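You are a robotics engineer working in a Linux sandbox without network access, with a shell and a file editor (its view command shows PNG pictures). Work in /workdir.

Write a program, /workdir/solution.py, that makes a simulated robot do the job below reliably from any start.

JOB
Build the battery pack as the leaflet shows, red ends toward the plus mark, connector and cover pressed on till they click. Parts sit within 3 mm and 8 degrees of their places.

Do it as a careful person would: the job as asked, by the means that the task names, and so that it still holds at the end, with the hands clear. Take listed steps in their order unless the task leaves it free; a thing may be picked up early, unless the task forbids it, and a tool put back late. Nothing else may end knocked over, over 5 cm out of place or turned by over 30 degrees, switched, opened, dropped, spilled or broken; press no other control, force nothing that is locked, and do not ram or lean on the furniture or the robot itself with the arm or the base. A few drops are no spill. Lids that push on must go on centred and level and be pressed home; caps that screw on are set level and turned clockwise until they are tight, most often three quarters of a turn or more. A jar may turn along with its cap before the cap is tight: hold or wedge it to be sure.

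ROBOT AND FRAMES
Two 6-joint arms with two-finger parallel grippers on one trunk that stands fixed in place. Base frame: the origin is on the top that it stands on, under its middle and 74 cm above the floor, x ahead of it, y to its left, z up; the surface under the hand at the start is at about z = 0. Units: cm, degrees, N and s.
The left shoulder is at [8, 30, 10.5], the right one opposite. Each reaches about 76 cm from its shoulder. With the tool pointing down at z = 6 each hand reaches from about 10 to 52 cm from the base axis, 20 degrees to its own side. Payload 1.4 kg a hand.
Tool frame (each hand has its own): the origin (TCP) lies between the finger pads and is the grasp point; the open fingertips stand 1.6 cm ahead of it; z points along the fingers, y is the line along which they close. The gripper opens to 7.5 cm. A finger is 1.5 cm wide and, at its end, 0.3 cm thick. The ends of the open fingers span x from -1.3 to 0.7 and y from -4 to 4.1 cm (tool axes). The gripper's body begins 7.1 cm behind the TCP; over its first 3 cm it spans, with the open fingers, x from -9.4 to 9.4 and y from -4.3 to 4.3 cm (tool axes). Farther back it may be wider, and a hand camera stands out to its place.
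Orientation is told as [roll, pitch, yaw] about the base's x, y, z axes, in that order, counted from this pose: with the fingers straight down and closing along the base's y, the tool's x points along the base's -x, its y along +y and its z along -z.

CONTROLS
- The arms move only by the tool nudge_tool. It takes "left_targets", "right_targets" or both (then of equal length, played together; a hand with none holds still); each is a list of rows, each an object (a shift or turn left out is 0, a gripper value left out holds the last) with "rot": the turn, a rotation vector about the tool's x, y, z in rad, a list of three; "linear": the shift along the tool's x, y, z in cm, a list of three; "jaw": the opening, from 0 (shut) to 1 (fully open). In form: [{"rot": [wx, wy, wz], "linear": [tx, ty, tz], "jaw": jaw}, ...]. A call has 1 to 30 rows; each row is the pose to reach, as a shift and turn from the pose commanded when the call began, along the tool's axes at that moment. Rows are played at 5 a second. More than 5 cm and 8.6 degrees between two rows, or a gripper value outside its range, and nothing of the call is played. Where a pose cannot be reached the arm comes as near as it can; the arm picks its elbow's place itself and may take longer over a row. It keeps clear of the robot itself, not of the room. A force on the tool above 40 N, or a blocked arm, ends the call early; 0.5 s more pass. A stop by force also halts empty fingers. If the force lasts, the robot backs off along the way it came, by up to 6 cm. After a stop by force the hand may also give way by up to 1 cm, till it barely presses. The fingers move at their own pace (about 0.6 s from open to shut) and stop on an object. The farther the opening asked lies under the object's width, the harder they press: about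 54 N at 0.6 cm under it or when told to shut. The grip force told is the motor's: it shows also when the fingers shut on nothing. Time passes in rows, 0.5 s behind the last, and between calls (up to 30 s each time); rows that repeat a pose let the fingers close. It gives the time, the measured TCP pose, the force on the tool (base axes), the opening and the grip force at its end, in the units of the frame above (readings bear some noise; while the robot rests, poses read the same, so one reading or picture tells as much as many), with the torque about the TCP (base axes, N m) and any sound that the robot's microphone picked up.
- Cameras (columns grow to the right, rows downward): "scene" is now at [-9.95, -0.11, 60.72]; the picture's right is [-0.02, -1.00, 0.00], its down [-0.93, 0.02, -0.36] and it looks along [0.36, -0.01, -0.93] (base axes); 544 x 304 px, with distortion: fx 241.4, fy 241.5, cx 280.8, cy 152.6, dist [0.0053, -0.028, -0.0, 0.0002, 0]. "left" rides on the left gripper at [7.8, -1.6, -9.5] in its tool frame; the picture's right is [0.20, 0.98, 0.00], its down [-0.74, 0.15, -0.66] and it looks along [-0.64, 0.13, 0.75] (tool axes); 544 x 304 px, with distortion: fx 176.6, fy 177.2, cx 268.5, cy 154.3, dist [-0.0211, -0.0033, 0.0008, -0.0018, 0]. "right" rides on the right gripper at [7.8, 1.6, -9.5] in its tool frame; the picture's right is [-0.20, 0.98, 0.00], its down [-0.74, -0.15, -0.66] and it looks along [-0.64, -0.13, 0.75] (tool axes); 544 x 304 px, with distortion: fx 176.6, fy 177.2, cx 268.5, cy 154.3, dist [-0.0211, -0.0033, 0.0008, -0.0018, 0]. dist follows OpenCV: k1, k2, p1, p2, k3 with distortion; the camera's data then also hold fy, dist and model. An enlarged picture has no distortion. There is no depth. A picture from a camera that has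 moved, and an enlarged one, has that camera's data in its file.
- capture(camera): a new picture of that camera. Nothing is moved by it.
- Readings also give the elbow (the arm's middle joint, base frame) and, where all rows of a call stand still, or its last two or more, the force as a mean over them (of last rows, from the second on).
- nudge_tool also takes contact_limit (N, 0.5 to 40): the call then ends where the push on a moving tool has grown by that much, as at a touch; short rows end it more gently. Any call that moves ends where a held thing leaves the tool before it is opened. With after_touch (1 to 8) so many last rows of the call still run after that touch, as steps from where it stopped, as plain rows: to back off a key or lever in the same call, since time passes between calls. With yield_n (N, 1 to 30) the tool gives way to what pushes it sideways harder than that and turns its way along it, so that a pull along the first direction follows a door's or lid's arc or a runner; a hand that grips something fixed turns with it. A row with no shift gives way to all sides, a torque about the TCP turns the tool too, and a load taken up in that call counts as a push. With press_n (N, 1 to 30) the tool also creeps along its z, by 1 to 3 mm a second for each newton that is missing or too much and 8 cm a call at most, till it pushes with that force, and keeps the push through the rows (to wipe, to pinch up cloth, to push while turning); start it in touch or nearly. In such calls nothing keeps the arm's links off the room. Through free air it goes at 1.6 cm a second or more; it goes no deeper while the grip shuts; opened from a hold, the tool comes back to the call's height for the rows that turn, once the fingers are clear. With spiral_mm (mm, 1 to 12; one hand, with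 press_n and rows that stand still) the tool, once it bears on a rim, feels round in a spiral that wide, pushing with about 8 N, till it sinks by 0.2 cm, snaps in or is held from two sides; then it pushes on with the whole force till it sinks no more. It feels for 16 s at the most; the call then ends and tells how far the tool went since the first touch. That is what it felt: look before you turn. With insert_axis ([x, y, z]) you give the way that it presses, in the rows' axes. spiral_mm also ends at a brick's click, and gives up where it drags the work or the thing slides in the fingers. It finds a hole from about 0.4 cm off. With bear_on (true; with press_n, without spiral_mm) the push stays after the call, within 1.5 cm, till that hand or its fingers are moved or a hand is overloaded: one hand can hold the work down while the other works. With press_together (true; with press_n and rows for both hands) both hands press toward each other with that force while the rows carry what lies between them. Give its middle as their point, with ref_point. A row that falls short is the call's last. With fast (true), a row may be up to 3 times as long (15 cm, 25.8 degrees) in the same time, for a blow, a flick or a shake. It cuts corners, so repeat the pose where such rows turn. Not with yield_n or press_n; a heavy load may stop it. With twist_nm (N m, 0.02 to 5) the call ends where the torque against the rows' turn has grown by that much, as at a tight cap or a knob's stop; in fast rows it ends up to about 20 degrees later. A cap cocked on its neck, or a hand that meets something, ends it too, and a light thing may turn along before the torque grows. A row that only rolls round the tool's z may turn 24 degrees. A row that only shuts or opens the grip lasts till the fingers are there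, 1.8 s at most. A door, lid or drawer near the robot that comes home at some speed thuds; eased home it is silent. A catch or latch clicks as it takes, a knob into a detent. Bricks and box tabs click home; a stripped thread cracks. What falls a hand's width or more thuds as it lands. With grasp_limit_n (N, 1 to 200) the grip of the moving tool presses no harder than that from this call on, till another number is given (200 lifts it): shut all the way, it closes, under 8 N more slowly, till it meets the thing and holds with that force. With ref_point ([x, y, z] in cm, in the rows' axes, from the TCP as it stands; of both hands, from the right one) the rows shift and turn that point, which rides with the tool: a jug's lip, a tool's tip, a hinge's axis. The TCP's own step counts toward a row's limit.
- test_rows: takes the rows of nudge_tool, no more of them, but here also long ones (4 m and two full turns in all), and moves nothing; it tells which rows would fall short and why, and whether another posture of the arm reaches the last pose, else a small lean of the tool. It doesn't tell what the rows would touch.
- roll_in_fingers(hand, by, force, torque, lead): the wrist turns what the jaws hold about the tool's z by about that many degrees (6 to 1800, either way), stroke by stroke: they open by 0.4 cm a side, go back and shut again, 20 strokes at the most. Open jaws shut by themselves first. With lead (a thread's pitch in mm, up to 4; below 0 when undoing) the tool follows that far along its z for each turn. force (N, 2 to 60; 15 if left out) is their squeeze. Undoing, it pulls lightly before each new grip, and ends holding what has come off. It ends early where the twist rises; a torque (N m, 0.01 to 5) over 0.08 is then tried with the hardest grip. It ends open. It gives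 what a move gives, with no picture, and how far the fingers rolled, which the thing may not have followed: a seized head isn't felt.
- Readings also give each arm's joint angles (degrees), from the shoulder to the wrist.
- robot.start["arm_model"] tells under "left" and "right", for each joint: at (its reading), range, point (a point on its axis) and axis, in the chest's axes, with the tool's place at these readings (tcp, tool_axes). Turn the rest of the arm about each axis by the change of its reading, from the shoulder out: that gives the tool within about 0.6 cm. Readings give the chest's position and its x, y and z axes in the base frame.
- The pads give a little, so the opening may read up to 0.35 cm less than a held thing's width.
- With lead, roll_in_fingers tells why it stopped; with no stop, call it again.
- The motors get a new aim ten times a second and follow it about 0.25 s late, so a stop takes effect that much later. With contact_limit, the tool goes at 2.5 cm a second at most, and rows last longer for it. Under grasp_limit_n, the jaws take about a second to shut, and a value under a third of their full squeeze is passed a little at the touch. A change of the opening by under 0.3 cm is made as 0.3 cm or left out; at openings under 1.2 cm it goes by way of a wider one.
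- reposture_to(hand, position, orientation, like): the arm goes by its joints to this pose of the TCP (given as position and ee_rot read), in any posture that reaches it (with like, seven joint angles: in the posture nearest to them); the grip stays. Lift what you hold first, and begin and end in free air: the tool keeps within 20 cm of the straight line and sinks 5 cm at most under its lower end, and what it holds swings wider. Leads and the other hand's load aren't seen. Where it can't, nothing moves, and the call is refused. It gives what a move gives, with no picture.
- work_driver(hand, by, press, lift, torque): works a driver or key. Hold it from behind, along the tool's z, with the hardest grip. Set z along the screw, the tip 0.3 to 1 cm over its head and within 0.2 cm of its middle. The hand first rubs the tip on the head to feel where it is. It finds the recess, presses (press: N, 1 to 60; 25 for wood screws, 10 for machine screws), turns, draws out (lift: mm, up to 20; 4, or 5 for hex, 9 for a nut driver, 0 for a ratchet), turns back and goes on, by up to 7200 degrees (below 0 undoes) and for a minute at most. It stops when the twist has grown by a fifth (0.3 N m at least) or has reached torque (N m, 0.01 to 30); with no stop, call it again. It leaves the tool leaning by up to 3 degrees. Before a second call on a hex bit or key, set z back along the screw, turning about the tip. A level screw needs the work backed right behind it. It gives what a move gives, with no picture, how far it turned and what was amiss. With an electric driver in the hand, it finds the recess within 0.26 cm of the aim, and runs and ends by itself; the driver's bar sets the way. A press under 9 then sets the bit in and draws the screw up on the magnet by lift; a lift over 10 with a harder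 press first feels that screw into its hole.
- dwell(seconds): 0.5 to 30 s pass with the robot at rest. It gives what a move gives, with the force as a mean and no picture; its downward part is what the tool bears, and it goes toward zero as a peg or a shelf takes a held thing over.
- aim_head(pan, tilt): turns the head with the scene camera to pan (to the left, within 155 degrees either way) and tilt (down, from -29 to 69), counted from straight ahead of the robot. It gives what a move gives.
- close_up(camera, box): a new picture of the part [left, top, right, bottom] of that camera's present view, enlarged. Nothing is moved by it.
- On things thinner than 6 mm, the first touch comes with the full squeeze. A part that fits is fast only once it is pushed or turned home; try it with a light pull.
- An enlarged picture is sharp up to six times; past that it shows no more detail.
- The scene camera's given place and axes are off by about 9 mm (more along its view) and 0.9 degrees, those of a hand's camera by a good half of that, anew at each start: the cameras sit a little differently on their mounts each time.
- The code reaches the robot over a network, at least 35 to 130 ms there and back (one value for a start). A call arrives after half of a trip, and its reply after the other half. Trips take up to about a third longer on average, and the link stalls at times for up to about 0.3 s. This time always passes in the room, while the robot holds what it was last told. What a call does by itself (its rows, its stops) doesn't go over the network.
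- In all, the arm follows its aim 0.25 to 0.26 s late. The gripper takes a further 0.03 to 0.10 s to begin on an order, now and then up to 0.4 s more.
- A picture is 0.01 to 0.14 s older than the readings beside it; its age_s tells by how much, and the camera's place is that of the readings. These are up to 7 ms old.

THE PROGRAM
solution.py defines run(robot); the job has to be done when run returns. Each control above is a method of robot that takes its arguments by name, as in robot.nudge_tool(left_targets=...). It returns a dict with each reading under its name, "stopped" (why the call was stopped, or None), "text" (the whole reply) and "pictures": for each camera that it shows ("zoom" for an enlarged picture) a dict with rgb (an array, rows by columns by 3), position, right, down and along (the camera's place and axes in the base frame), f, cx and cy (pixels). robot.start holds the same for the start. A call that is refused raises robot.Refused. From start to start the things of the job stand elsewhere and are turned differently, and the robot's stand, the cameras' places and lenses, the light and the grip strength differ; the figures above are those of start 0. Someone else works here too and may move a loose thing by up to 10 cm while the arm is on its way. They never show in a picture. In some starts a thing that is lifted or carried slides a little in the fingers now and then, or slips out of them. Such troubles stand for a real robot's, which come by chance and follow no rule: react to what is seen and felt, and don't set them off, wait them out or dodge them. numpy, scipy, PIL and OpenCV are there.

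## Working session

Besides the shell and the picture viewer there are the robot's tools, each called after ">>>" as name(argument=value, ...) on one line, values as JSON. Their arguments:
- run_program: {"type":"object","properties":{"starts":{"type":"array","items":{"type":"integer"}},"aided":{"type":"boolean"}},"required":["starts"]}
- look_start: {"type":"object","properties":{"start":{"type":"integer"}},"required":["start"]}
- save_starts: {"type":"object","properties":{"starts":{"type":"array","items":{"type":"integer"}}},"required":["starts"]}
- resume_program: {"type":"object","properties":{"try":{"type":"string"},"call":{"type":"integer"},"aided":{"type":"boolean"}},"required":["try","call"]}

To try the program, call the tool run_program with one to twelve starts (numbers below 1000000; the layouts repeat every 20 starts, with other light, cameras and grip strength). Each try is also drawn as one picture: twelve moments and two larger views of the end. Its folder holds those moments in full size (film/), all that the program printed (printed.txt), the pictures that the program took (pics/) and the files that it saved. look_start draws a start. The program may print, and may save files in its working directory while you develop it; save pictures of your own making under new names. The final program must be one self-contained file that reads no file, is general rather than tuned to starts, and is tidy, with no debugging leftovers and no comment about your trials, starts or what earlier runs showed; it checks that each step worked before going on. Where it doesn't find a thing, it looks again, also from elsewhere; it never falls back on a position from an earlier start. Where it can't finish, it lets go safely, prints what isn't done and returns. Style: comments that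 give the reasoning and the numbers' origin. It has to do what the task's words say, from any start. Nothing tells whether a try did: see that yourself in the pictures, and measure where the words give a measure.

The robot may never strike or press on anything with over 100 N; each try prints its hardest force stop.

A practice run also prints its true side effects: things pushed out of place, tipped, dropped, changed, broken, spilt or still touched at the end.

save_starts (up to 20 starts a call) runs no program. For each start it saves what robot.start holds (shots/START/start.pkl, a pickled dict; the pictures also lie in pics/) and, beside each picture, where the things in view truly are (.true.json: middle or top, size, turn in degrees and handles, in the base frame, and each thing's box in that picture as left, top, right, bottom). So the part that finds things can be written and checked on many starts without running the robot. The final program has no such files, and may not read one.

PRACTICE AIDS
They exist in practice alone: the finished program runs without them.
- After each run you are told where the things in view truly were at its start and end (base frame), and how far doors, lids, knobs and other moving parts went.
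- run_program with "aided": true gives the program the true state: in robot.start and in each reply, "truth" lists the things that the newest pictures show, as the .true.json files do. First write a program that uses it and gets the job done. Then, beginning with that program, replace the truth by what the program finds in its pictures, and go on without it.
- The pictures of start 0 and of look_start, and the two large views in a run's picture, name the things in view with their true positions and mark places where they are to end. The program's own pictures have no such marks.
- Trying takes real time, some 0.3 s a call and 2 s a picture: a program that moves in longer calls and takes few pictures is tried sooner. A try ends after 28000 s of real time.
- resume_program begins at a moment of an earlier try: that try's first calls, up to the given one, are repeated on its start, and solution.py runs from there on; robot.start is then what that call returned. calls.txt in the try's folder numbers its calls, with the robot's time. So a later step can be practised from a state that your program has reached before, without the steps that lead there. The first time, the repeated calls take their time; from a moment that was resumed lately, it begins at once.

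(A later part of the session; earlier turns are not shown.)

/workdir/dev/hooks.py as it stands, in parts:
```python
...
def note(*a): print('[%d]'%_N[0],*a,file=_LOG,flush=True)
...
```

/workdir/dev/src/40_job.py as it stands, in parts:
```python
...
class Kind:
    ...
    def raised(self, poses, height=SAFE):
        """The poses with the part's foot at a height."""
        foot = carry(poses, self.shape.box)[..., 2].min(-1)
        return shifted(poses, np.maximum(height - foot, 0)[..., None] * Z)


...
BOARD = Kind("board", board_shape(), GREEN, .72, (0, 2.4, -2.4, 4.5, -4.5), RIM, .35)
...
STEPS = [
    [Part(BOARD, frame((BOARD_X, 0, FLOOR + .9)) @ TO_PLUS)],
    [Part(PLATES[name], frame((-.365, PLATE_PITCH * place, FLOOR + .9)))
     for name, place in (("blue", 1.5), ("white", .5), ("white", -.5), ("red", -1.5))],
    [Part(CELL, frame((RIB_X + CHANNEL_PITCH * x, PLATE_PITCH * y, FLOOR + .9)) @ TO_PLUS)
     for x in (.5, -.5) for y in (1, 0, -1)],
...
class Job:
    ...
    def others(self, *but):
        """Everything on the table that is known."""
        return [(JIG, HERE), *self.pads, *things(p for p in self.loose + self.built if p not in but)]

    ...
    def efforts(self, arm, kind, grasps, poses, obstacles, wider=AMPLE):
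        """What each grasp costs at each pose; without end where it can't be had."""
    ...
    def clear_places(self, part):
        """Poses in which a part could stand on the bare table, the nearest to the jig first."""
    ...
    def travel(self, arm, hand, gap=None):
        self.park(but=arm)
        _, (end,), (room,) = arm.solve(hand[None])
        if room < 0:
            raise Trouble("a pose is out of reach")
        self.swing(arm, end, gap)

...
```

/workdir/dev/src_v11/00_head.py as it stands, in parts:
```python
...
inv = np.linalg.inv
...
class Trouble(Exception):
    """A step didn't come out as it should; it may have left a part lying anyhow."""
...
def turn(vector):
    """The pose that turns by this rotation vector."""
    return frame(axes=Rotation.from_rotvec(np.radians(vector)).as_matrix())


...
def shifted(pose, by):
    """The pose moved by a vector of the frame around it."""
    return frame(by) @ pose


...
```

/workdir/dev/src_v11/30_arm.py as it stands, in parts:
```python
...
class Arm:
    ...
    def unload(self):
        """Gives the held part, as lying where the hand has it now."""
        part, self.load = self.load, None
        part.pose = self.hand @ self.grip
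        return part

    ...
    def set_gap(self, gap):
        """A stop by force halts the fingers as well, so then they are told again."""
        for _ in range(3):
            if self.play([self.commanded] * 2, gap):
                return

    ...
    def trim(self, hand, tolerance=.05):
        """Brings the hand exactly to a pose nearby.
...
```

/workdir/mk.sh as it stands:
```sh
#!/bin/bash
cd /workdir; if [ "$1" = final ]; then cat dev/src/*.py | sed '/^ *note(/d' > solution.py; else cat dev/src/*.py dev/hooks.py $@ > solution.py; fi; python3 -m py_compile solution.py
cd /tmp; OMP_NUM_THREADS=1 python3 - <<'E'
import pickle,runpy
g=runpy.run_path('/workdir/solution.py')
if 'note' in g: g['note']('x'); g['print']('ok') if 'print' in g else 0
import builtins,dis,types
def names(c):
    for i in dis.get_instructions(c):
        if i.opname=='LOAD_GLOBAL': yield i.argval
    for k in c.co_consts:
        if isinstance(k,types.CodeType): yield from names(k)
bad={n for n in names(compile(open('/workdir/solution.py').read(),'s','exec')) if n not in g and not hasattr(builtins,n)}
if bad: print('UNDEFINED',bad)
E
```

```bash
cd /workdir && ls dev/*.py /tmp/*.py | tr '\n' ' '; grep -c DROP runs/073*/notes.txt; cat dev/src/30_arm.py
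```

```text
/tmp/a.py /tmp/b.py /tmp/body.py /tmp/c.py /tmp/c1.py /tmp/c2.py /tmp/c3.py /tmp/c4.py /tmp/c5.py /tmp/c6.py /tmp/cal.py /tmp/e.py /tmp/ho.py /tmp/ho2.py /tmp/ho3.py /tmp/l1.py /tmp/l2.py /tmp/l3.py /tmp/l4.py /tmp/l5.py /tmp/ms0.py /tmp/p.py /tmp/pol.py /tmp/q.py /tmp/q2.py /tmp/res.py /tmp/s1.py /tmp/s2.py /tmp/st.py /tmp/t.py /tmp/t1.py /tmp/t2.py /tmp/t3.py /tmp/t4.py /tmp/t5.py /tmp/v.py /tmp/w.py /tmp/w1.py /tmp/w2.py /tmp/w3.py /tmp/w4.py /tmp/w5.py /tmp/w6.py /tmp/w7.py /tmp/x.py /tmp/x1.py dev/ba0.py dev/ba1.py dev/calls.py dev/col.py dev/coverbias.py dev/drop.py dev/ds.py dev/ed.py dev/ev.py dev/exp0.py dev/final_a.py dev/final_check.py dev/fing.py dev/fing2.py dev/first.py dev/ft.py dev/hist.py dev/hooks.py dev/kin1.py dev/leftroc.py dev/lib.py dev/lv.py dev/misseat.py dev/model.py dev/ov.py dev/parts0.py dev/parts1.py dev/parts2.py dev/parts3.py dev/parts4.py dev/pr.py dev/routes.py dev/sba.py dev/slides.py dev/st.py dev/state.py dev/survey.py dev/t1.py dev/t2.py dev/t3.py dev/t4.py dev/t5.py dev/t6.py dev/t7.py dev/t8.py dev/t9.py dev/tomo.py dev/tools.py dev/tr.py dev/unused.py runs/073_start8062/notes.txt:4
runs/073_start8065/notes.txt:3
runs/073_start8067/notes.txt:2
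runs/073_start8070/notes.txt:4
runs/073_start8074/notes.txt:4
runs/073_start8078/notes.txt:2


# -------------------------------------------------------------------------------- arms

JOINTS = [0, 1, 3, 4, 5, 6]         # the third of the seven readings belongs to no joint
FULL_GAP, WIDE = 7.5, 7.2
# Joints 2 to 5 with the hand pointing down, 12 cm up and 24 or 15 cm from the arm's base.
DRAWN_IN = np.array([[2.6, 103, 74.3, 90], [-17.2, 120.3, 76.9, 90]])
PARKED = np.r_[-65, DRAWN_IN[0], 0]         # swung outward, clear of the head's view


def skew(vectors):
    return np.cross(np.eye(3), vectors[..., None, :])


class Linkage:
    """An arm's joints as the robot reads them. Works on whole stacks of poses."""

    def __init__(self, start, side):
        model, chest = start["arm_model"][side], start["chest position"]
        self.at, self.range, self.points, axes = (
            np.array(model[key])[JOINTS] for key in ("at", "range", "point", "axis"))
        self.points, self.axes = self.points + chest, unit(axes)
        self.tool = frame(np.add(model["tcp"], chest),
                          Rotation.from_matrix(np.transpose(model["tool_axes"])).as_matrix())

    def forward(self, joints):
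        """The tool's poses, and their shift and turn for a degree of each joint."""
        change = np.radians(joints - self.at)[..., None, None]
        cross = skew(self.axes)
        links = np.tile(np.eye(4), joints.shape + (1, 1))
        links[..., :3, :3] += np.sin(change) * cross + (1 - np.cos(change)) * (cross @ cross)
        links[..., :3, 3] = self.points - (links[..., :3, :3] @ self.points[..., None])[..., 0]
        for i in range(1, 6):
            links[:, i] = links[:, i - 1] @ links[:, i]
        poses = links[:, 5] @ self.tool
        axes = (links[..., :3, :3] @ self.axes[..., None])[..., 0]
        points = (links[..., :3, :3] @ self.points[..., None])[..., 0] + links[..., :3, 3]
        shifts = np.radians(np.cross(axes, poses[:, None, :3, 3] - points))
        return poses, np.concatenate([shifts, axes], 2).transpose(0, 2, 1)

    def inverse(self, goals):
        """Joint angles for the goals, and the degrees left to the nearest joint's end
        (below 0 where a goal is out of reach)."""
        offset = goals[:, :2, 3] - self.points[0, :2]
        bearing = np.degrees(np.arctan2(offset[:, 1], offset[:, 0]))
        yaw = np.degrees(np.arctan2(-goals[:, 0, 1], goals[:, 1, 1]))
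        joints = np.tile([0., 25, 85, 60, 90, 0], (len(goals), 1))
        sense = np.sign(self.axes[0, 2])        # the left arm is the right one's mirror image
        joints[:, 0], joints[:, 5] = sense * bearing, sense * ((bearing - yaw + 180) % 360 - 180)
        weight = np.array([1, 1, 1, .3, .3, .3])        # a degree counts as 3 mm
        for _ in range(25):
            poses, jacobian = self.forward(joints)
            miss, jacobian = between(poses, goals) * weight, jacobian * weight[:, None]
            back = jacobian.transpose(0, 2, 1)
            step = np.linalg.solve(back @ jacobian + 1e-4 * np.eye(6), back @ miss[..., None])
            step = step[..., 0] / np.maximum(1, np.abs(step).max(1) / 15)
            joints = np.clip(joints + step, *self.range.T)
            if np.abs(step).max() < 1e-3:
                break
        room = np.minimum(joints - self.range[:, 0], self.range[:, 1] - joints).min(1)
        return joints, np.where(norm(miss, axis=1) < .02, room, -1)


class Arm:
    """One arm: where its hand truly is, and how to bring it somewhere."""

    # What the readings may be off by: the base's place, each joint's zero, the hand's seat
    # on the wrist, and the sag of the three lifting joints for 30 cm of reach.
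    DOUBT = np.r_[1.5, 1.5, .2, 1.5, 1, 1.5, 3, 2.5, 2.5, .4, .4, .3, .7, .7, 1, .5, .5, .5]
    PLAY = np.array([.07, .07, .07, .15, .15, .15])         # left over by the gears' play

    def __init__(self, rig, side):
        self.rig, self.side = rig, side
        self.linkage = Linkage(rig.readings, side)
        self.commanded = self.read
        self.mount = inv(self.read) @ camera_pose(rig.readings["pictures"][side])
        self.stiffness, self.evidence = np.diag(1 / self.DOUBT ** 2), np.zeros(len(self.DOUBT))
        self.last_joints, self.last_rest = self.joints, np.zeros(6)
        self.load = self.grip = None        # the held part, and its pose in the tool frame
        self.met_jig = False

    # -- readings

    def reading(self, name):
        return self.rig.readings[f"{self.side}_{name}"]

    @property
    def read(self):
        axes = Rotation.from_euler("xyz", self.reading("ee_rot"), degrees=True).as_matrix()
        return frame(self.reading("position"), axes @ np.diag([-1, 1, -1]))

    @property
    def joints(self):
        return np.array(self.reading("joint angles"))[JOINTS]

    @property
    def gap(self):
        return self.reading("finger_gap")

    def grips(self, width):
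        """The pads give by up to 0.35 cm, and empty fingers shut to nothing."""
        return max(width - .4, .05) < self.gap < width + .25

    def unload(self):
        """Gives the held part, as lying where the hand has it now."""
        part, self.load = self.load, None
        part.pose = self.hand @ self.grip
        return part

    # -- from readings to the truth and back

    def error_terms(self, joints):
        poses, jacobian = self.linkage.forward(joints)
        seat = np.zeros_like(jacobian)
        seat[:, :3, :3] = seat[:, 3:, 3:] = poses[:, :3, :3]
        reach = norm(poses[:, :2, 3] - self.linkage.points[0, :2], axis=1)[:, None, None]
        base = np.broadcast_to(np.eye(6, 3), (len(joints), 6, 3))
        return np.concatenate([base, jacobian, seat, jacobian[..., 1:4] * (reach / 30 - 1)], 2)

    def error(self, joints):
        """Shift and turn from the read to the true hand. What the fitted terms left
        unexplained at the last look still holds nearby."""
        near = np.exp(-.5 * np.sum(((joints - self.last_joints) / 15) ** 2, 1))
        fitted = np.linalg.solve(self.stiffness, self.evidence)
        return self.error_terms(joints) @ fitted + near[:, None] * self.last_rest

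    def learn(self, true_hand):
        """Takes in where a look at the jig has shown the hand to be."""
        joints = self.joints[None]
        terms, seen = self.error_terms(joints)[0], between(self.read, inv(self.rig.base) @ true_hand)
        # A second look from the same posture tells nothing new about the terms.
        if not self.evidence.any() or norm(joints - self.last_joints) > 6:
            self.stiffness += terms.T @ (terms / self.PLAY[:, None] ** 2)
            self.evidence += terms.T @ (seen / self.PLAY ** 2)
        self.last_joints = joints[0]
        self.last_rest = seen - terms @ np.linalg.solve(self.stiffness, self.evidence)

    def move_origin(self, by):
        """Takes in that the TCP lies elsewhere than thought, seen from the hand's camera."""
        self.mount = frame(-by) @ self.mount
        self.evidence += self.stiffness[:, 9:12] @ by       # the terms of the hand's seat

    @property
    def hand(self):
        return self.rig.base @ moved(self.read, self.error(self.joints[None])[0])

    @property
    def fingers(self):
        return fingers_shape(round(max(self.gap, 0), 2)), self.hand

    @property
    def tips(self):
        return carry(self.hand, hand_points(self.gap)[0])

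    @property
    def limbs(self):
        """The arm's rough bulk, for what it hides from the head's camera."""
        wrist = carry(self.read, np.array([[-4.4, 0, -24], [-2, 0, -2]]))
        ends = [self.linkage.points[1], np.array(self.reading("elbow")), *wrist]
        return Shape([rod(a, b, 7) for a, b in zip(ends, ends[1:])]), self.rig.base

    def look(self, points=None, zoom=1.):
        return self.rig.look(self.side, self.hand @ self.mount, points, zoom)

    def hands_at(self, joints):
        return self.rig.base @ moved(self.linkage.forward(joints)[0], self.error(joints))

    def solve(self, hands):
        """Readings, joint angles and room to the joints' ends with the hand at these poses."""
        readings = goals = inv(self.rig.base) @ hands
        joints, room = self.linkage.inverse(goals)
        for _ in range(2):
            readings = moved(goals, -self.error(joints))
            joints, room = self.linkage.inverse(readings)
        return readings, joints, room

    # -- moving

    def rows(self, poses, longest=(4.5, 8)):
        """Poses on straight lines from the commanded pose through the given ones."""
        rows = [self.commanded]
        for pose in poses:
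            start, step = rows[-1], between(rows[-1], pose)
            count = int(np.ceil(max(norm(step[:3]) / longest[0], norm(step[3:]) / longest[1], 1)))
            rows += [moved(start, step * (i + 1) / count) for i in range(count)]
        return rows[1:]

    def targets(self, rows, gap=None):
        jaw = {} if gap is None else {"jaw": float(np.clip(gap / FULL_GAP, 0, 1))}
        steps = between(np.eye(4), inv(self.commanded) @ np.array(rows))
        return {f"{self.side}_targets": [
            {"linear": step[:3].tolist(), "rot": np.radians(step[3:]).tolist(), **jaw}
            for step in steps]}

    def play(self, poses, gap=None, longest=(4.5, 8)):
        """Commands read poses; true if nothing stopped the arm short of the last one."""
        rows = self.rows(poses, longest)
        while rows:
            batch, rows = rows[:30], rows[30:]
            reply = self.rig.call("nudge_tool", **self.targets(batch, gap))
            stopped = reply["stopped"] or "as far as the arm can" in reply["text"]
            self.commanded = batch[-1]
            if stopped:
                self.relax()
            if self.load and gap is None and not self.grips(self.load.kind.span(inv(self.grip))):
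                part = self.unload()
                raise Trouble(f"the {part.kind.name} has slipped out of the fingers", part)
            if stopped:
                return False
        return True

    def relax(self):
        """Commands the pose that is read. That takes the force off whatever the hand bears
        on; and after a press or a stop it is the only way to know the command again."""
        self.commanded = self.read
        try:
            self.rig.call("reposture_to", hand=self.side, position=self.reading("position"),
                          orientation=self.reading("ee_rot"), like=self.reading("joint angles"))
        except self.rig.robot.Refused:
            pass

    def set_gap(self, gap):
        """A stop by force halts the fingers as well, so then they are told again."""
        for _ in range(3):
            if self.play([self.commanded] * 2, gap):
                return

    def shift(self, by, **options):
        """A straight move from the commanded pose."""
        return self.play([shifted(self.commanded, by @ self.rig.base[:3, :3])], **options)

    def trim(self, hand, tolerance=.05):
        """Brings the hand exactly to a pose nearby.

        A joint sticks up to 0.5 degrees short of its aim and then jumps, so the aim is
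        moved on by most of what is missing till the readings agree.
        """
        goal = self.solve(hand[None])[0][0]
        lead = between(goal, self.commanded)
        for attempt in range(7):
            miss = between(self.read, goal)
            if norm(miss[:2]) < tolerance and abs(miss[2]) < .18 and norm(miss[3:]) < .45:
                break
            lead = np.clip(lead + .7 * miss, -.6, .6) if attempt or norm(miss[:3]) < .6 else 0 * miss
            if not self.play([moved(goal, lead)] * 2, longest=(.8, 4)):
                raise Trouble("the hand was stopped short of its place")
        note("   trimmed", between(self.read, goal)) if norm(between(self.read, goal)[:3]) > .25 else 0
        if norm(between(self.read, goal)[:3]) > .7:
            self.relax()
            raise Trouble("something holds the hand off its place")


class Rig:
    """The robot: its calls, its newest readings and its cameras."""

    def __init__(self, robot):
        self.robot, self.readings = robot, dict(robot.start)
        self.cameras = robot.start["pictures"]
        self.tints = {name: table_colour(picture) for name, picture in self.cameras.items()}
        self.base, self.latched = HERE, False
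        # A picture that shows too little can leave the sums without a solution: a ValueError.
        self.mishaps = Trouble, robot.Refused, ValueError
        self.arms = [Arm(self, side) for side in ("left", "right")]

    def partner(self, arm):
        return self.arms[1 - self.arms.index(arm)]

    def call(self, name, **arguments):
        reply = getattr(self.robot, name)(**arguments)
        self.readings.update(reply)
        # A catch snaps as it takes and pops as it lets go.
        for sound in re.findall("snap|click|pop", "".join(re.findall("heard:.*", reply["text"]))):
            self.latched = sound != "pop"
        return reply

    def look(self, camera, pose=None, points=None, zoom=1.):
        """A view from the camera at this pose, enlarged round the points (or all over)."""
        wide = self.cameras[camera]
        size = np.array(wide["rgb"].shape[1::-1], float)
        low, high, extent = np.zeros(2), size, size / zoom
        boxes = [[*low, *high]] if points is None and zoom > 1 else []
        if points is not None:
            local = carry(inv(pose), points)
            flat = np.clip(local[:, :2] / np.maximum(local[:, 2:], .1), -1.8, 1.8)
            flat *= 1 + wide["dist"][0] * np.sum(flat ** 2, 1, keepdims=True)
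            pixels = np.clip(wide["f"] * flat + (wide["cx"], wide["cy"]), 0, size)
            low, high = pixels.min(0), pixels.max(0)
        # As few tiles as cover it, overlapping by a twentieth.
        count = np.ceil(np.maximum((high - low) / extent - .05, .01) / .95 - 1e-6).astype(int)
        places = [(a + b) / 2 + (np.arange(n) - (n - 1) / 2) * .95 * e - e / 2
                  for a, b, n, e in zip(low, high, count, extent)]
        for corner in itertools.product(*places):
            corner = np.clip(corner, 0, size - extent)
            boxes.append([*corner, *(corner + extent)])
        tiles = [self.call("close_up", camera=camera, box=list(map(float, box)))["pictures"]["zoom"]
                 for box in boxes]
        picture = stitched(tiles)
        pixels = picture["rgb"][::5, ::5].reshape(-1, 3) / self.tints[camera]
        bare = pixels[(norm(chroma(pixels), axis=1) < .06) & (pixels[:, 1] > .7), 1]
        level = np.percentile(bare, 65) if len(bare) > len(pixels) / 20 else 1.2
        return View(picture, self.tints[camera] * level,
                    self.base @ camera_pose(tiles[0]) if pose is None else pose)
```

```bash
cd /workdir && cat > dev/topple.py <<'E'
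# practice: every plate is let go leaning, once, so that it falls flat
TROUBLES=30
STEPS[0],STEPS[1]=STEPS[1],STEPS[0]
_DONE=set();_place=Job.place;_RNG=np.random.default_rng(1)
def _pl(self,arm,seat,pose,grasp):
    part=arm.load
    if part.kind is BOARD: raise RuntimeError('plates done')
    if len(self.open) in _DONE: return _place(self,arm,seat,pose,grasp)
    _DONE.add(len(self.open))
    places=self.clear_places(part)
    lean=np.array([p@turn(s*32*X) for p in places for s in(-1,1)])
    cost=self.efforts(arm,part.kind,inv(arm.grip)[None],lean,self.others())[:,0]+3*_RNG.random(len(lean))
    p=lean[cost.argmin()];note('DROP',part.kind.name,p[:3,3],cost.min())
    self.travel(arm,part.kind.raised(p)@inv(arm.grip));arm.trim(shifted(p,.3*Z)@inv(arm.grip),.3)
    arm.set_gap(3.5);raise Trouble('let go',arm.unload())
Job.place=_pl
_adv=Job.advance
def _ad(self):
    if not any(s in self.open for s in STEPS[0]): raise RuntimeError('plates done')
    _adv(self)
Job.advance=_ad
_frh=Job.free_hands;_D={}
def _f2(self):
    _D[len(self.open)]=_D.get(len(self.open),0)+1
    if _D[len(self.open)]>10: raise RuntimeError('stuck2')
    _frh(self)
Job.free_hands=_f2
E
./mk.sh dev/topple.py
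```

```text
(no output)
```

>>> run_program(starts=[8082,8087,8090,8098], aided=true)

```text
start 8082: the program ran to its end; ended at 882 s after 501 calls; force stops 0; side effects: none; picture: runs/074_start8082/film.png
truly, at the start (base frame, cm): battery cell middle [25.9, 27.5, 1.5], turned 90.0 degrees; battery cell middle [25.9, 22.9, 1.5], turned 90.0 degrees; battery cell middle [25.9, 18.3, 1.5], turned 90.0 degrees; battery cell middle [25.9, 13.7, 1.5], turned 90.0 degrees; battery cell middle [25.9, 9.1, 1.5], turned 90.0 degrees; battery cell middle [26.2, 2.2, 1.4], turned 90.0 degrees; blue contact plate middle [25.9, -11.9, 1.4], turned -90.0 degrees; white contact plate middle [25.9, -1.5, 1.4], turned -90.0 degrees; white contact plate middle [25.9, -17.1, 1.4], turned -90.0 degrees; red contact plate middle [25.9, -6.7, 1.4], turned -90.0 degrees; protection board middle [37.7, -15.1, 0.9], turned 0.0 degrees; battery connector middle [51.6, -5.5, 0.8], turned -139.0 degrees; battery cover middle [48.5, 14.1, 0.6], turned -82.0 degrees; lid hinge middle [38.9, 41.0, 1.4], turned 0.0 degrees; coin cell middle [31.4, 38.0, 1.0], turned -90.0 degrees; port board middle [31.4, 43.5, 1.3], turned -90.0 degrees
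truly, at the end (base frame, cm): 
Trouble: let go.
Trouble: let go.
Trouble: let go.
Trouble: let go.
RuntimeError('plates done')

start 8087: the program ran to its end; ended at 871 s after 496 calls; force stops 0; side effects: none; picture: runs/074_start8087/film.png
truly, at the start (base frame, cm): battery cell middle [25.9, 12.5, 1.5], turned 90.0 degrees; battery cell middle [25.9, 7.9, 1.5], turned 90.0 degrees; battery cell middle [25.9, 3.3, 1.5], turned 90.0 degrees; battery cell middle [25.9, -1.3, 1.5], turned 90.0 degrees; battery cell middle [25.9, -5.9, 1.5], turned 90.0 degrees; battery cell middle [25.9, -10.5, 1.5], turned 90.0 degrees; blue contact plate middle [25.9, -26.9, 1.4], turned -90.0 degrees; white contact plate middle [25.9, -16.5, 1.4], turned -90.0 degrees; white contact plate middle [25.9, -32.1, 1.4], turned -90.0 degrees; red contact plate middle [25.9, -21.7, 1.4], turned -90.0 degrees; protection board middle [40.0, -38.7, 0.9], turned 41.0 degrees; battery connector middle [17.6, -11.9, 0.8], turned -51.0 degrees; battery cover middle [46.9, 5.7, 0.6], turned -80.0 degrees; lid hinge middle [38.9, 31.0, 1.4], turned 0.0 degrees; lid hinge middle [38.9, 26.0, 1.4], turned 0.0 degrees; speaker middle [38.9, 37.3, 1.4], turned -90.0 degrees
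truly, at the end (base frame, cm): 
Trouble: let go.
Trouble: let go.
Trouble: let go.
Trouble: let go.
RuntimeError('plates done')

start 8090: the program ran to its end; ended at 860 s after 506 calls; force stops 0; side effects: none; picture: runs/074_start8090/film.png
truly, at the start (base frame, cm): battery cell middle [20.9, 17.5, 1.5], turned 90.0 degrees; battery cell middle [20.9, 12.9, 1.5], turned 90.0 degrees; battery cell middle [21.3, 8.3, 1.5], turned 90.0 degrees; battery cell middle [20.9, 3.7, 1.5], turned 90.0 degrees; battery cell middle [20.9, -0.9, 1.5], turned 90.0 degrees; battery cell middle [20.9, -5.5, 1.5], turned 90.0 degrees; blue contact plate middle [20.9, -21.9, 1.4], turned -90.0 degrees; white contact plate middle [20.9, -11.5, 1.4], turned -90.0 degrees; white contact plate middle [20.9, -27.1, 1.4], turned -90.0 degrees; red contact plate middle [20.9, -16.7, 1.4], turned -90.0 degrees; protection board middle [34.1, -25.4, 0.9], turned 1.0 degrees; battery connector middle [26.9, -33.5, 0.8], turned -146.0 degrees; battery cover middle [42.2, 6.8, 0.6], turned -86.0 degrees; lid hinge middle [33.9, 31.0, 1.4], turned 0.0 degrees; lid hinge middle [33.9, 36.0, 1.4], turned 0.0 degrees; flat battery middle [42.4, 41.0, 1.3], turned -90.0 degrees
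truly, at the end (base frame, cm): 
Trouble: let go.
Trouble: let go.
Trouble: let go.
Trouble: let go.
RuntimeError('plates done')

start 8098: the program ran to its end; ended at 900 s after 507 calls; force stops 0; side effects: none; picture: runs/074_start8098/film.png
truly, at the start (base frame, cm): battery cell middle [25.9, 32.5, 1.5], turned 90.0 degrees; battery cell middle [25.9, 27.9, 1.5], turned 90.0 degrees; battery cell middle [26.4, 23.3, 1.5], turned 90.0 degrees; battery cell middle [25.9, 18.7, 1.5], turned 90.0 degrees; battery cell middle [25.9, 14.1, 1.5], turned 90.0 degrees; battery cell middle [26.0, 6.6, 1.4], turned 91.0 degrees; blue contact plate middle [25.9, -6.9, 1.4], turned -90.0 degrees; white contact plate middle [25.9, -12.1, 1.4], turned -90.0 degrees; protection board middle [28.6, -22.6, 0.9], turned -45.0 degrees; battery connector middle [18.2, -0.1, 0.8], turned 27.0 degrees; battery cover middle [46.3, 22.9, 0.6], turned -73.0 degrees; coin cell middle [31.4, 43.0, 1.0], turned -90.0 degrees; lid hinge middle [38.9, 46.0, 1.4], turned 0.0 degrees; port board middle [31.4, 48.5, 1.3], turned -90.0 degrees; lid hinge middle [38.9, 51.0, 1.4], turned 0.0 degrees; memory stick middle [24.6, 49.8, 1.0], turned -90.0 degrees
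truly, at the end (base frame, cm): 
Trouble: let go.
Trouble: let go.
Trouble: let go.
Trouble: let go.
RuntimeError('plates done')
```

```bash
cd /workdir && grep -hE "hand over|fit[0-9]+ hand_over" runs/074*/notes.txt | grep -c "hand over"; grep -h "hand over" runs/074*/notes.txt | cut -c1-140 | sed 's/  */ /g'; grep -h "seated" runs/074*/notes.txt | sed 's/  */ /g' | cut -c1-90
```

```text
16
[97] hand over 2.8 [24. -0. 12.] [ 0.86 -0.51 -0. ] [0.04 1.83 0.38] [-0.01 0. 1. ] [0.52 0. 1.8 ] [ 0.99 0. -0.14]
[201] hand over 2.7 [24. -0. 12.] [ 0.86 -0.51 -0. ] [-0.05 2.03 0.62] [0. 0. 1.] [0.52 0. 1.8 ] [ 0.99 0. -0.14]
[316] hand over 1.4 [24. -0. 12.] [ 0.86 -0.51 -0. ] [-0. 2.28 0.14] [0.02 0.14 0.99] [0.3 0. 1.78] [1. 0. 0.]
[425] hand over 1.4 [24. -0. 12.] [ 0.86 -0.51 -0. ] [0.04 1.99 0.17] [-0.02 0.14 0.99] [-0.3 0. 1.78] [-1. 0. 0.]
[97] hand over 2.8 [24. -0. 12.] [-0.86 -0.5 0. ] [0.03 1.45 0.26] [0. 0. 1.] [0.3 0. 1.78] [1. 0. 0.]
[205] hand over 0.5 [24. -0. 12.] [-1. -0. 0.] [ 0. 1.79 -0.96] [-0.01 -0.28 -0.96] [0.9 0. 1.78] [1. 0. 0.]
[317] hand over 3.1 [24. -0. 12.] [-0.86 -0.5 0. ] [-0.02 1.7 0.19] [0.01 0. 1. ] [0.3 0. 1.78] [1. 0. 0.]
[428] hand over 3.5 [24. -0. 12.] [-0.86 -0.5 0. ] [-0.02 1.62 0.64] [-0.01 0. 1. ] [0.52 0. 1.8 ] [ 0.99 0. -0.14]
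[94] hand over 0.9 [24. 0. 17.] [-1. 0.02 0. ] [ 0. 1.61 -0.69] [ 0.02 -0.14 -0.99] [0.52 0. 1.8 ] [ 0.99 0. -0.14]
[206] hand over 1.7 [24. 0. 12.] [ 0.86 -0.52 -0. ] [0.08 2.02 0.65] [ 0.01 -0. 1. ] [0.9 0. 1.78] [1. 0. 0.]
[319] hand over 2.0 [24. 0. 12.] [ 0.86 -0.52 -0. ] [0.04 1.65 0.4 ] [0. 0. 1.] [0.52 0. 1.8 ] [ 0.99 0. -0.14]
[437] hand over 1.9 [24. 0. 12.] [ 0.86 -0.52 -0. ] [0.05 1.81 0.68] [ 0.01 -0. 1. ] [0.9 0. 1.78] [1. 0. 0.]
[101] hand over 2.1 [24. 0. 12.] [ 0.88 -0.48 -0. ] [0.01 1.87 0.58] [-0.01 -0. 1. ] [-0.67 0. 1.88] [-0.99 0. 0.14]
[215] hand over 0.3 [24. 0. 17.] [ 1. 0.03 -0. ] [-0.05 1.56 -1.29] [-0.01 -0.28 -0.96] [-0.52 0. 1.8 ] [-0.99 0. -0.14]
[324] hand over 2.4 [24. 0. 12.] [-0.85 -0.52 0. ] [0.02 1.93 0.54] [0.01 0. 1. ] [-0.52 0. 1.8 ] [-0.99 0. -0.14]
[431] hand over 2.2 [24. 0. 12.] [ 0.88 -0.48 -0. ] [-0.01 1.65 0.21] [-0.01 -0. 1. ] [-0.67 0. 1.88] [-0.99 0. 0.14]
[161] fit242 looks_seated blue plate q0.64 n64 [-0.01 0. 0.03 0. -0.97 0.01 -0. ]
[161] seated blue plate [-0.01 0. 0.03 0. -0.97 0.01] 0.64
[271] fit402 looks_seated white plate q0.98 n55 [ 0. 0. 0.01 -0.01 -0.61 0.02 0.01]
[271] seated white plate [ 0. 0. 0.01 -0.01 -0.61 0.02] 0.98
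[384] fit574 looks_seated white plate q0.96 n54 [-0.1 0. 0.09 -0.01 -0.76 0.03 0. ]
[384] seated white plate [-0.1 0. 0.09 -0.01 -0.76 0.03] 0.96
[496] fit674 looks_seated red plate q0.84 n43 [-0.01 -0. 0.01 -0. 1.28 0.01 -0.01]
[496] seated red plate [ 0.01 0. 0.01 0. -1.28 0.01] 0.84
[162] fit245 looks_seated blue plate q0.74 n65 [-0.05 0. -0.02 -0. -0.8 0.01 0. ]
[162] seated blue plate [-0.05 0. -0.02 -0. -0.8 0.01] 0.74
[276] fit383 looks_seated white plate q1.00 n61 [-0.07 -0. 0.02 -0. -0.6 -0. 0.01]
[276] seated white plate [-0.07 -0. 0.02 -0. -0.6 -0. ] 1.0
[381] fit538 looks_seated white plate q0.69 n52 [-0.11 -0. 0.23 0.01 -2.76 -0.02 -0.01]
[381] seated white plate [-0.11 -0. 0.23 0.01 -2.76 -0.02] 0.69
[493] fit644 looks_seated red plate q0.83 n60 [-0. 0. 0.05 -0. 0.94 -0.02 -0. ]
[493] seated red plate [ 0. -0. 0.05 0. -0.94 -0.02] 0.83
[163] fit248 looks_seated blue plate q0.62 n69 [-0.04 0. -0.03 -0.01 -1.06 0.01 -0.01]
[163] seated blue plate [-0.04 0. -0.03 -0.01 -1.06 0.01] 0.62
[279] fit417 looks_seated white plate q1.00 n57 [-0.03 0. -0.03 -0.01 0.8 0.02 0.02]
[279] seated white plate [-0.03 0. -0.03 -0.01 0.8 0.02] 1.0
[393] fit536 looks_seated white plate q0.98 n56 [-0.04 -0. 0.11 -0. 0.35 0. 0. ]
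[393] seated white plate [-0.04 -0. 0.11 -0. 0.35 0. ] 0.98
[503] fit620 looks_seated red plate q0.88 n66 [-0.07 -0. 0.07 -0. -0.01 0. 0. ]
[503] seated red plate [-0.07 -0. 0.07 -0. -0.01 0. ] 0.88
[175] fit223 looks_seated blue plate q0.67 n58 [ 0.05 0. 0.04 -0. -0.76 0.01 -0.01]
[175] seated blue plate [ 0.05 0. 0.04 -0. -0.76 0.01] 0.67
[280] fit388 looks_seated white plate q1.00 n57 [ 0.02 -0. 0.03 0. 0.47 0. 0. ]
[280] seated white plate [-0.02 0. 0.03 -0. -0.47 0. ] 1.0
[391] fit537 looks_seated white plate q0.98 n54 [-0.15 0. -0.14 -0. 0.06 -0. 0.01]
[391] seated white plate [ 0.15 -0. -0.14 0. -0.06 -0. ] 0.98
[504] fit618 looks_seated red plate q0.86 n63 [ 0.01 0. 0.09 -0. 0.24 0. 0. ]
[504] seated red plate [ 0.01 0. 0.09 -0. 0.24 0. ] 0.86
```

```bash
cd /workdir && cp -r dev/src dev/src_v12 && ./mk.sh final && cp solution.py dev/final_b.py && python3 dev/unused.py; awk 'length>104' solution.py | wc -l; grep -nE "note\(|open\(|pickle|truth|DEBUG|start [0-9]|trial|print\(" solution.py; sed -n 1,75p solution.py; cat dev/src/25_search.py
```

```text
['run']
set()
0
891:    # -- from readings to the truth and back
2048:                print(f"Trouble: {mishap}.")
2058:        print("Not done: the hands aren't clear.")
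2068:        print("Not done:", ", ".join(seat.kind.name for seat in job.open))
2070:        print("The pack is built.")
"""Builds the battery pack: board, four contact plates, six cells, connector, cover.

The seats leave about half a millimetre of play and the arms are read some millimetres
wrong, so nothing is placed by the readings alone. Shape models of the jig and the parts
are fitted to the edges in enlarged pictures; the hand camera then tells where the held
part stands over its seat, and the arm is corrected until both agree.

All poses are 4 x 4 matrices in the jig's frame: origin on the table under the middle of
the case, z up, y along the case toward the minus mark. Units: cm, degrees, N.
"""
import contextlib
import functools
import itertools
import re

import cv2
import numpy as np
from scipy.optimize import linear_sum_assignment
from scipy.spatial import ConvexHull
from scipy.spatial.distance import cdist
from scipy.spatial.transform import Rotation

X, Y, Z = np.eye(3)
HERE = np.eye(4)
inv = np.linalg.inv
norm = np.linalg.norm


class Trouble(Exception):
    """A step didn't come out as it should; it may have left a part lying anyhow."""

    def __init__(self, message, stray=None):
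        super().__init__(message)
        self.stray = stray


# ---------------------------------------------------------------------------- geometry

def frame(at=(0, 0, 0), axes=np.eye(3)):
    """The pose (or stack of poses) with this origin and these axes as columns."""
    pose = np.tile(np.eye(4), np.broadcast_shapes(np.shape(at)[:-1], np.shape(axes)[:-2]) + (1, 1))
    pose[..., :3, :3], pose[..., :3, 3] = axes, at
    return pose


def turn(vector):
    """The pose that turns by this rotation vector."""
    return frame(axes=Rotation.from_rotvec(np.radians(vector)).as_matrix())


def carry(pose, points):
    """Points of a pose's frame, told in the frame around it."""
    if pose.ndim == 3:
        return points @ pose[:, :3, :3].transpose(0, 2, 1) + pose[:, None, :3, 3]
    return points @ pose[:3, :3].T + pose[:3, 3]


def shifted(pose, by):
    """The pose moved by a vector of the frame around it."""
    return frame(by) @ pose


def displaced(step, pivot):
    """The motion that shifts by step[:3] and turns by step[3:], in and about a pivot pose."""
    return pivot @ frame(step[:3]) @ turn(step[3:]) @ inv(pivot)


def between(a, b):
    """Shift and turn, in the outer frame's axes, that bring pose a to pose b."""
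    turning = Rotation.from_matrix((b @ inv(a))[..., :3, :3]).as_rotvec(degrees=True)
    return np.concatenate([b[..., :3, 3] - a[..., :3, 3], turning], -1)


def moved(pose, step):
    """The pose shifted and turned (about its own origin) in the outer frame's axes."""


# ------------------------------------------------------------------- searching pictures

TABLE_GRID = np.moveaxis(np.mgrid[-30:16, -40:41, :1][..., 0], 0, -1).astype(float)


def ramp(value, nought, one):
    return np.clip((value - nought) / (one - nought), 0, 1)


class Search:
    """Finds things in a view by their colours, wherever they rest on the supports."""

    def __init__(self, view, supports):
        self.view, self.supports, self.maps = view, supports, {}
        self.open = (view.image.max(2) > 0).astype(np.float32)
        image = cv2.GaussianBlur(view.image, (0, 0), .7)
        self.tint = chroma(image)
        # The light falls off in shadows and toward the picture's rim, so brightness is taken
        # from the table and the mats nearby. In blue they are alike and white stands out most.
        small = cv2.resize(image, None, fx=1 / 8, fy=1 / 8, interpolation=cv2.INTER_AREA)
        ground = np.min([norm(chroma(small) - chroma(np.array(c)), axis=2) for c in (TABLE, PINK)], 0)
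        bare = ((ground < .06) & (small[..., 2] > .55)).astype(np.float32)
        sums = [cv2.GaussianBlur(a, (0, 0), view.f / 100) + 1e-3 for a in (bare * small[..., 2], bare)]
        self.bright = image[..., 2] / cv2.resize(sums[0] / sums[1], tuple(view.size))

    def hide(self, things):
        """Leaves out the parts of the picture that known things cover."""
        for shape, pose in things:
            for solid in shape.bulk:
                pixels = self.view.project(carry(pose, solid.corners))
                if np.abs(pixels).max() < 1e4:      # all of it is in front of the camera
                    cv2.fillConvexPoly(self.open, cv2.convexHull(np.round(pixels).astype(np.int32)), 0)

    def likeness(self, colour):
        """From 0 to 1 for each pixel. Thin things mix with their ground, so half the
        colour's strength is enough where the hue is right."""
        if colour not in self.maps:
            wanted = chroma(np.array(colour, np.float32))
            if norm(wanted) > .2:
                share = self.tint @ wanted / (wanted @ wanted)
                aside = self.tint @ (wanted[::-1] * (1, -1)) / (wanted @ wanted)
                alike = ramp(share, .25, .55) * np.exp(-(aside / np.maximum(share, .25) / .35) ** 2)
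            else:
                bright, shade = self.bright, (.62, .48) if colour[1] < .5 else (1.08, 1.18)
                if colour == WHITE:
                    # A plate is 1.8 cm wide at most; what is wider is paper or lamplit table.
                    wide = np.ones(2 * [int(2.7 * self.view.f / self.view.eye[2])])
                    bright = bright / np.maximum(cv2.morphologyEx(bright, cv2.MORPH_OPEN, wide), 1)
                alike = ramp(norm(self.tint - wanted, axis=2), .3, .15) * ramp(bright, *shade)
            self.maps[colour] = alike.astype(np.float32)
        return self.maps[colour]

    def match(self, colour, points):
        """How like the colour the points look, and whether they can be seen at all."""
        pixels = self.view.project(points).astype(np.float32)
        return [cv2.remap(image, pixels, None, cv2.INTER_LINEAR)
                for image in (self.likeness(colour), self.open)]

    def score(self, shape, key, poses, thinning=1):
        """For each pose: the area that has its expected colour, less what fails to and
        what spills over the outline; and the same as a share of the whole."""
        points, normals, colours, area = shape.skin
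        normals = normals[::thinning] @ poses[:, :3, :3].transpose(0, 2, 1)
        points, colours = carry(poses, points[::thinning]), colours[::thinning]
        facing = np.einsum("nki,ni->nk", normals, unit(self.view.eye - poses[:, :3, 3]))
        right = whole = 1e-6
        for colour in set(map(tuple, colours)) - {STEEL, DARK, OCHRE}:      # mirrors and fine lines
            own = (colours == colour).all(1)
            weight = np.maximum(facing[:, own], 0) * area * thinning
            if colour == WHITE:         # it shows grey but on upward faces
                weight *= normals[:, own, 2] > .7
            alike, seen = self.match(colour, points[:, own])
            right = right + (weight * seen * alike).sum(1)
            whole = whole + (weight * (.3 + .7 * seen)).sum(1)
        # Of two points over each other beside the thing, one lies outside its outline.
        steps = [s for s in itertools.product(np.linspace(-1, 1, 5), repeat=2) if 1 in np.abs(s)]
        middle, half = (shape.low + shape.high) / 2, shape.size / 2 + (.45, .45, 0)
        rings = [middle + np.insert(steps, 2, level, 1) * half for level in (-1, 1)]
        spill = np.minimum(*[np.multiply(*self.match(key, carry(poses, ring))) for ring in rings])
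        share = right / whole - .7 * spill.mean(1)
        return whole * (share - .35), share

    def climb(self, shape, key, pose, second=None):
        """The best pose near a rough one, by random steps that take after the best ones.
        With a search of a second view, its height and tilt are sought, too."""
        def judged(poses, thinning=1):
            return np.mean([s.score(shape, key, poses, thinning) for s in (self, second) if s], 0)

        random, length = np.random.default_rng(0), shape.size[0]
        free = np.eye(6) if second else np.eye(6)[[0, 1, 5]]
        spread = .2 + length / 8, .2 + min(shape.size[1:]) / 8, .5, 20, 60 / length, 60 / length
        scatter = np.diag(free @ spread) ** 2
        for thinning in (3,) * 7 + (1,) * 3:
            steps = random.multivariate_normal(np.zeros(len(free)), scatter, 16 * len(free))
            merit = judged(pose @ moved(HERE, steps @ free), thinning)[0]
            best = steps[np.argsort(-merit)[:len(steps) // 6]]
            pose = pose @ moved(HERE, best.mean(0) @ free)
            scatter = .3 * scatter + .7 * best.T @ best / len(best)
        return *np.ravel(judged(pose[None])), pose

    def rested(self, shape, poses):
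        """Poses moved along the line of sight till they rest on what lies under their middle."""
        middles = poses[:, :3, 3]
        under = np.max([np.where(s.clearance(p, middles * (1, 1, 0)) < .01, 2 * p[2, 3], 0)
                        for s, p in self.supports], 0)
        rays = middles - self.view.eye
        return shifted(poses, rays * ((under - shape.low[2] - middles[:, 2]) / rays[:, 2])[:, None])

    def find(self, shape, key, region):
        """Upright poses and their shares, the best first. key is the colour that gives the
        thing away; region tells which places are worth a look."""
        random, eye = np.random.default_rng(0), self.view.eye
        pixels = random.permutation(np.argwhere(self.likeness(key) * self.open > .5))[:40000]
        rays = self.view.rays(pixels[:, ::-1].astype(float))
        rays = rays[rays[:, 2] < -.15]
        ground = eye + rays * cast_all(self.supports, eye, rays)[0][:, None]
        worth = region(ground)
        rays, ground = rays[worth], ground[worth]
        if not len(rays):
            return []
        # Each square centimetre that shows the colour gets the same number of guesses.
        _, square, count = np.unique(np.round(ground[:, :2]), axis=0, return_inverse=True,
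                                     return_counts=True)
        pick = random.choice(len(rays), int(np.clip(150 * len(count), 3000, 20000)),
                             p=1 / count[square.ravel()] / len(count))
        rays, ground = rays[pick], ground[pick]
        # A guess puts a point of the thing's top on a pixel's ray, at any turn.
        points, normals, colours, _ = shape.skin
        marks = points[(colours == key).all(1) & (normals[:, 2] > .5)]
        marks = marks[random.integers(len(marks), size=len(pick))]
        height = ground[:, 2] + marks[:, 2] - shape.low[2]
        poses = (frame(eye + rays * ((height - eye[2]) / rays[:, 2])[:, None])
                 @ turn(random.uniform(0, 360, (len(pick), 1)) * Z) @ frame(-marks))
        poses = self.rested(shape, poses)
        merit = np.concatenate([self.score(shape, key, batch, 7)[1]
                                for batch in np.array_split(poses, len(poses) // 3000 + 1)])
        merit[merit < max(.15, merit.max() / 2)] = -np.inf
        found, best = [], []
        while merit.max() > -np.inf and len(found) < 30:
            pose = poses[merit.argmax()]
            apart = norm(poses[:, :3, 3] - pose[:3, 3], axis=1) / shape.size[0]
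            merit[(apart < 1 / 3) & (poses[:, :3, 0] @ pose[:3, 0] > .7)] = -np.inf
            merit[apart < 1.5] -= .05       # so that one cluttered spot doesn't use up all tries
            found.append(self.climb(shape, key, pose))
        for _, share, pose in sorted(found, key=lambda f: -f[0]):
            if share > .3 and all(shape.clearance(other, carry(pose, points[::10])).mean() > .5
                                  for other, _ in best):
                best.append((self.rested(shape, pose[None])[0], share))
        return sorted(best, key=lambda b: -b[1])

    def patches(self, mask, height, bridged):
        """Outlines of the large areas in a mask, as they would lie at a height."""
        mask = (mask * self.open).astype(np.uint8)
        bridged = int(bridged * self.view.f / norm(self.view.eye))
        for operation, size in ((cv2.MORPH_OPEN, 5), (cv2.MORPH_CLOSE, bridged)):
            mask = cv2.morphologyEx(mask, operation, np.ones((size, size)))
        for contour in cv2.findContours(mask, cv2.RETR_EXTERNAL, cv2.CHAIN_APPROX_NONE)[0]:
            rays = self.view.rays(contour[:, 0].astype(float))
            yield (self.view.eye + rays * (height - self.view.eye[2]) / rays[:, 2:])[:, :2]

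    def clearings(self, points):
        """How far each point of a 1 cm grid on the table lies from all that isn't bare table."""
        bare = (norm(self.tint, axis=2) < .07) & (self.bright > .75) & (self.bright < 1.12)
        bare = cv2.erode(cv2.medianBlur((bare * self.open).astype(np.uint8), 3), np.ones((7, 7)))
        seen = cv2.remap(bare, self.view.project(points).astype(np.float32), None, cv2.INTER_NEAREST)
        return cv2.distanceTransform(np.pad(seen, 1), cv2.DIST_L2, 5)[1:-1, 1:-1]

    def pads(self):
        """The pink mats that parts lie on, as boxes half a centimetre high."""
        for points in self.patches(self.likeness(PINK) > .6, .4, 3):
            middle, size, yaw = cv2.minAreaRect(points.astype(np.float32))
            if min(size) > 2 and max(size) > 8:
                yield Shape([centred((*size, .5), PINK)]), frame((*middle, .25)) @ turn(yaw * Z)

    def leaflets(self):
        """Keep-out wedges for the white boards that stand behind the work. They are at least
        42 cm wide and 26 high and lean back by 30 degrees or more; their white begins 0.7 cm
        off the foot. Paper is bluer than the table next to it by 0.04 to 0.09."""
        tint = cv2.GaussianBlur(self.tint, (0, 0), 1.5)
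        behind = self.view.project(TABLE_GRID[TABLE_GRID[:, 0, 0] > 0]).astype(np.float32)
        table = cv2.remap(tint, behind, None, cv2.INTER_NEAREST)
        tint -= np.median(table[norm(table, axis=2) < .08], 0)
        wedges = []
        # Under a blue lamp the table can pass for paper, too; so more is asked, step by step.
        for blue, bright in ((.028, .97), (.04, 1.05), (.055, 1.1), (.07, 1.15)):
            paper = (np.abs(tint[..., 0]) < .1) & (tint[..., 1] < -blue) & (self.bright > bright)
            for points in self.patches(paper, 0, 1):
                foot = np.percentile(points[:, 0], 2) - .7
                sides = points[points[:, 0] < foot + 12, 1]
                if foot > JIG.high[0] and np.ptp(points[:, 0]) > 20 and not any(
                        wedge.low[1] < sides.mean() < wedge.high[1] for wedge, _ in wedges):
                    margin = 6 + max(42 - np.ptp(sides), 0)     # the rest may lie to either side
                    corners = [(foot + x, y, z) for y in (sides.min() - margin, sides.max() + margin)
                               for x, z in ((0, 0), (12, 26), (30, 26), (30, 0))]
                    wedges.append((Shape([Solid(corners, PAPER)]), HERE))
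        return wedges
```

```bash
cd /workdir && sed -n '/def touch_jig/,/def sight_part/p' dev/src/40_job.py
```

```text
    def touch_jig(self, arm):
        """Pictures tell the fingers' distance from the camera to 3 mm only. A look while
        they stand on the case's floor tells it better."""
        poses = np.array([seat.pose for seat in STEPS[2]])
        cost = self.efforts(arm, CELL, CELL.grasps, poses, []) + CELL.costs
        place, grasp = np.unravel_index(cost.argmin(), cost.shape)
        hand = poses[place] @ CELL.grasps[grasp]
        self.travel(arm, shifted(hand, 3 * Z), 0)
        self.sight_jig(arm, self.look_at_tips(arm))
        arm.trim(shifted(hand, .8 * Z), .1)
        arm.shift(-2.4 * Z, longest=(.4, 8))
        view = self.look_at_tips(arm)
        hand = self.anchor(arm, view)
        tip = min(carry(hand, hand_points(0)[0]), key=lambda point: point[2])
        ray = tip - view.eye
        note("   touch", round(tip[2] - FLOOR, 2))
        if abs(tip[2] - FLOOR) < .6:
            arm.move_origin(ray / ray[2] * (FLOOR - tip[2]) @ hand[:3, :3])
        arm.relax()
        self.rise(arm)

    def meet_jig(self, arm):
        """An arm's first looks at the jig, from three postures, teach it its errors."""
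        stands = np.array([frame((x, y, 10)) @ turn(yaw * Z) @ turn((180 + lean) * Y)
                           for x, y, yaw, lean in itertools.product(
                               (-12, -4, 0), (-9, 0, 9), range(-90, 91, 30), (0, -15, -30))])
        cameras = stands @ arm.mount
        cost = np.array([angle(c[:3, 2], -c[:3, 3]) for c in cameras]) / 10
        # The black fingers are measured at the first stand, clear of the black case and cover.
        eyes, tips = cameras[:, None, :3, 3], carry(stands, np.array([(0, 0, TIP), (-3, 0, -2)]))
        ground = eyes + (tips - eyes) * eyes[..., 2:] / (eyes - tips)[..., 2:]
        dark = [(JIG, HERE), *things(p for p in self.loose if p.kind is COVER)]
        shaded = clearance(dark, ground) < 4
        for first in (True, False, False):
            _, joints, room = arm.solve(stands)
            best = np.argmin(cost + 100 * (room < 6) + 20 * first * shaded)
            self.travel(arm, stands[best])
            if first:
                self.calibrate(arm)
                view = arm.look()
                found = Search(view, [TABLE_TOP]).find(JIG, JIG_BLUE, lambda p: norm(p, axis=1) < 20)
                if not found:
                    raise Trouble("the hand's camera doesn't see the jig")
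                view = arm.rig.look(arm.side, inv(found[0][0]) @ view.pose, around(JIG, HERE, 1), 1.8)
                view.pose = inv(Fit(JIG, HERE, [view], [], (.4, .4, .6, 3, 3, 2),
                                    reaches=(24, 10, 4)).pose) @ view.pose
            else:
                view = arm.look(around(JIG, HERE, 0), 1.8)
            self.sight_jig(arm, view)
            cost += 6 * np.exp(-(norm(joints - joints[best], axis=1) / 50) ** 2)
        self.touch_jig(arm)
        arm.met_jig = True

    def sight_part(self, arm, part, view):
```

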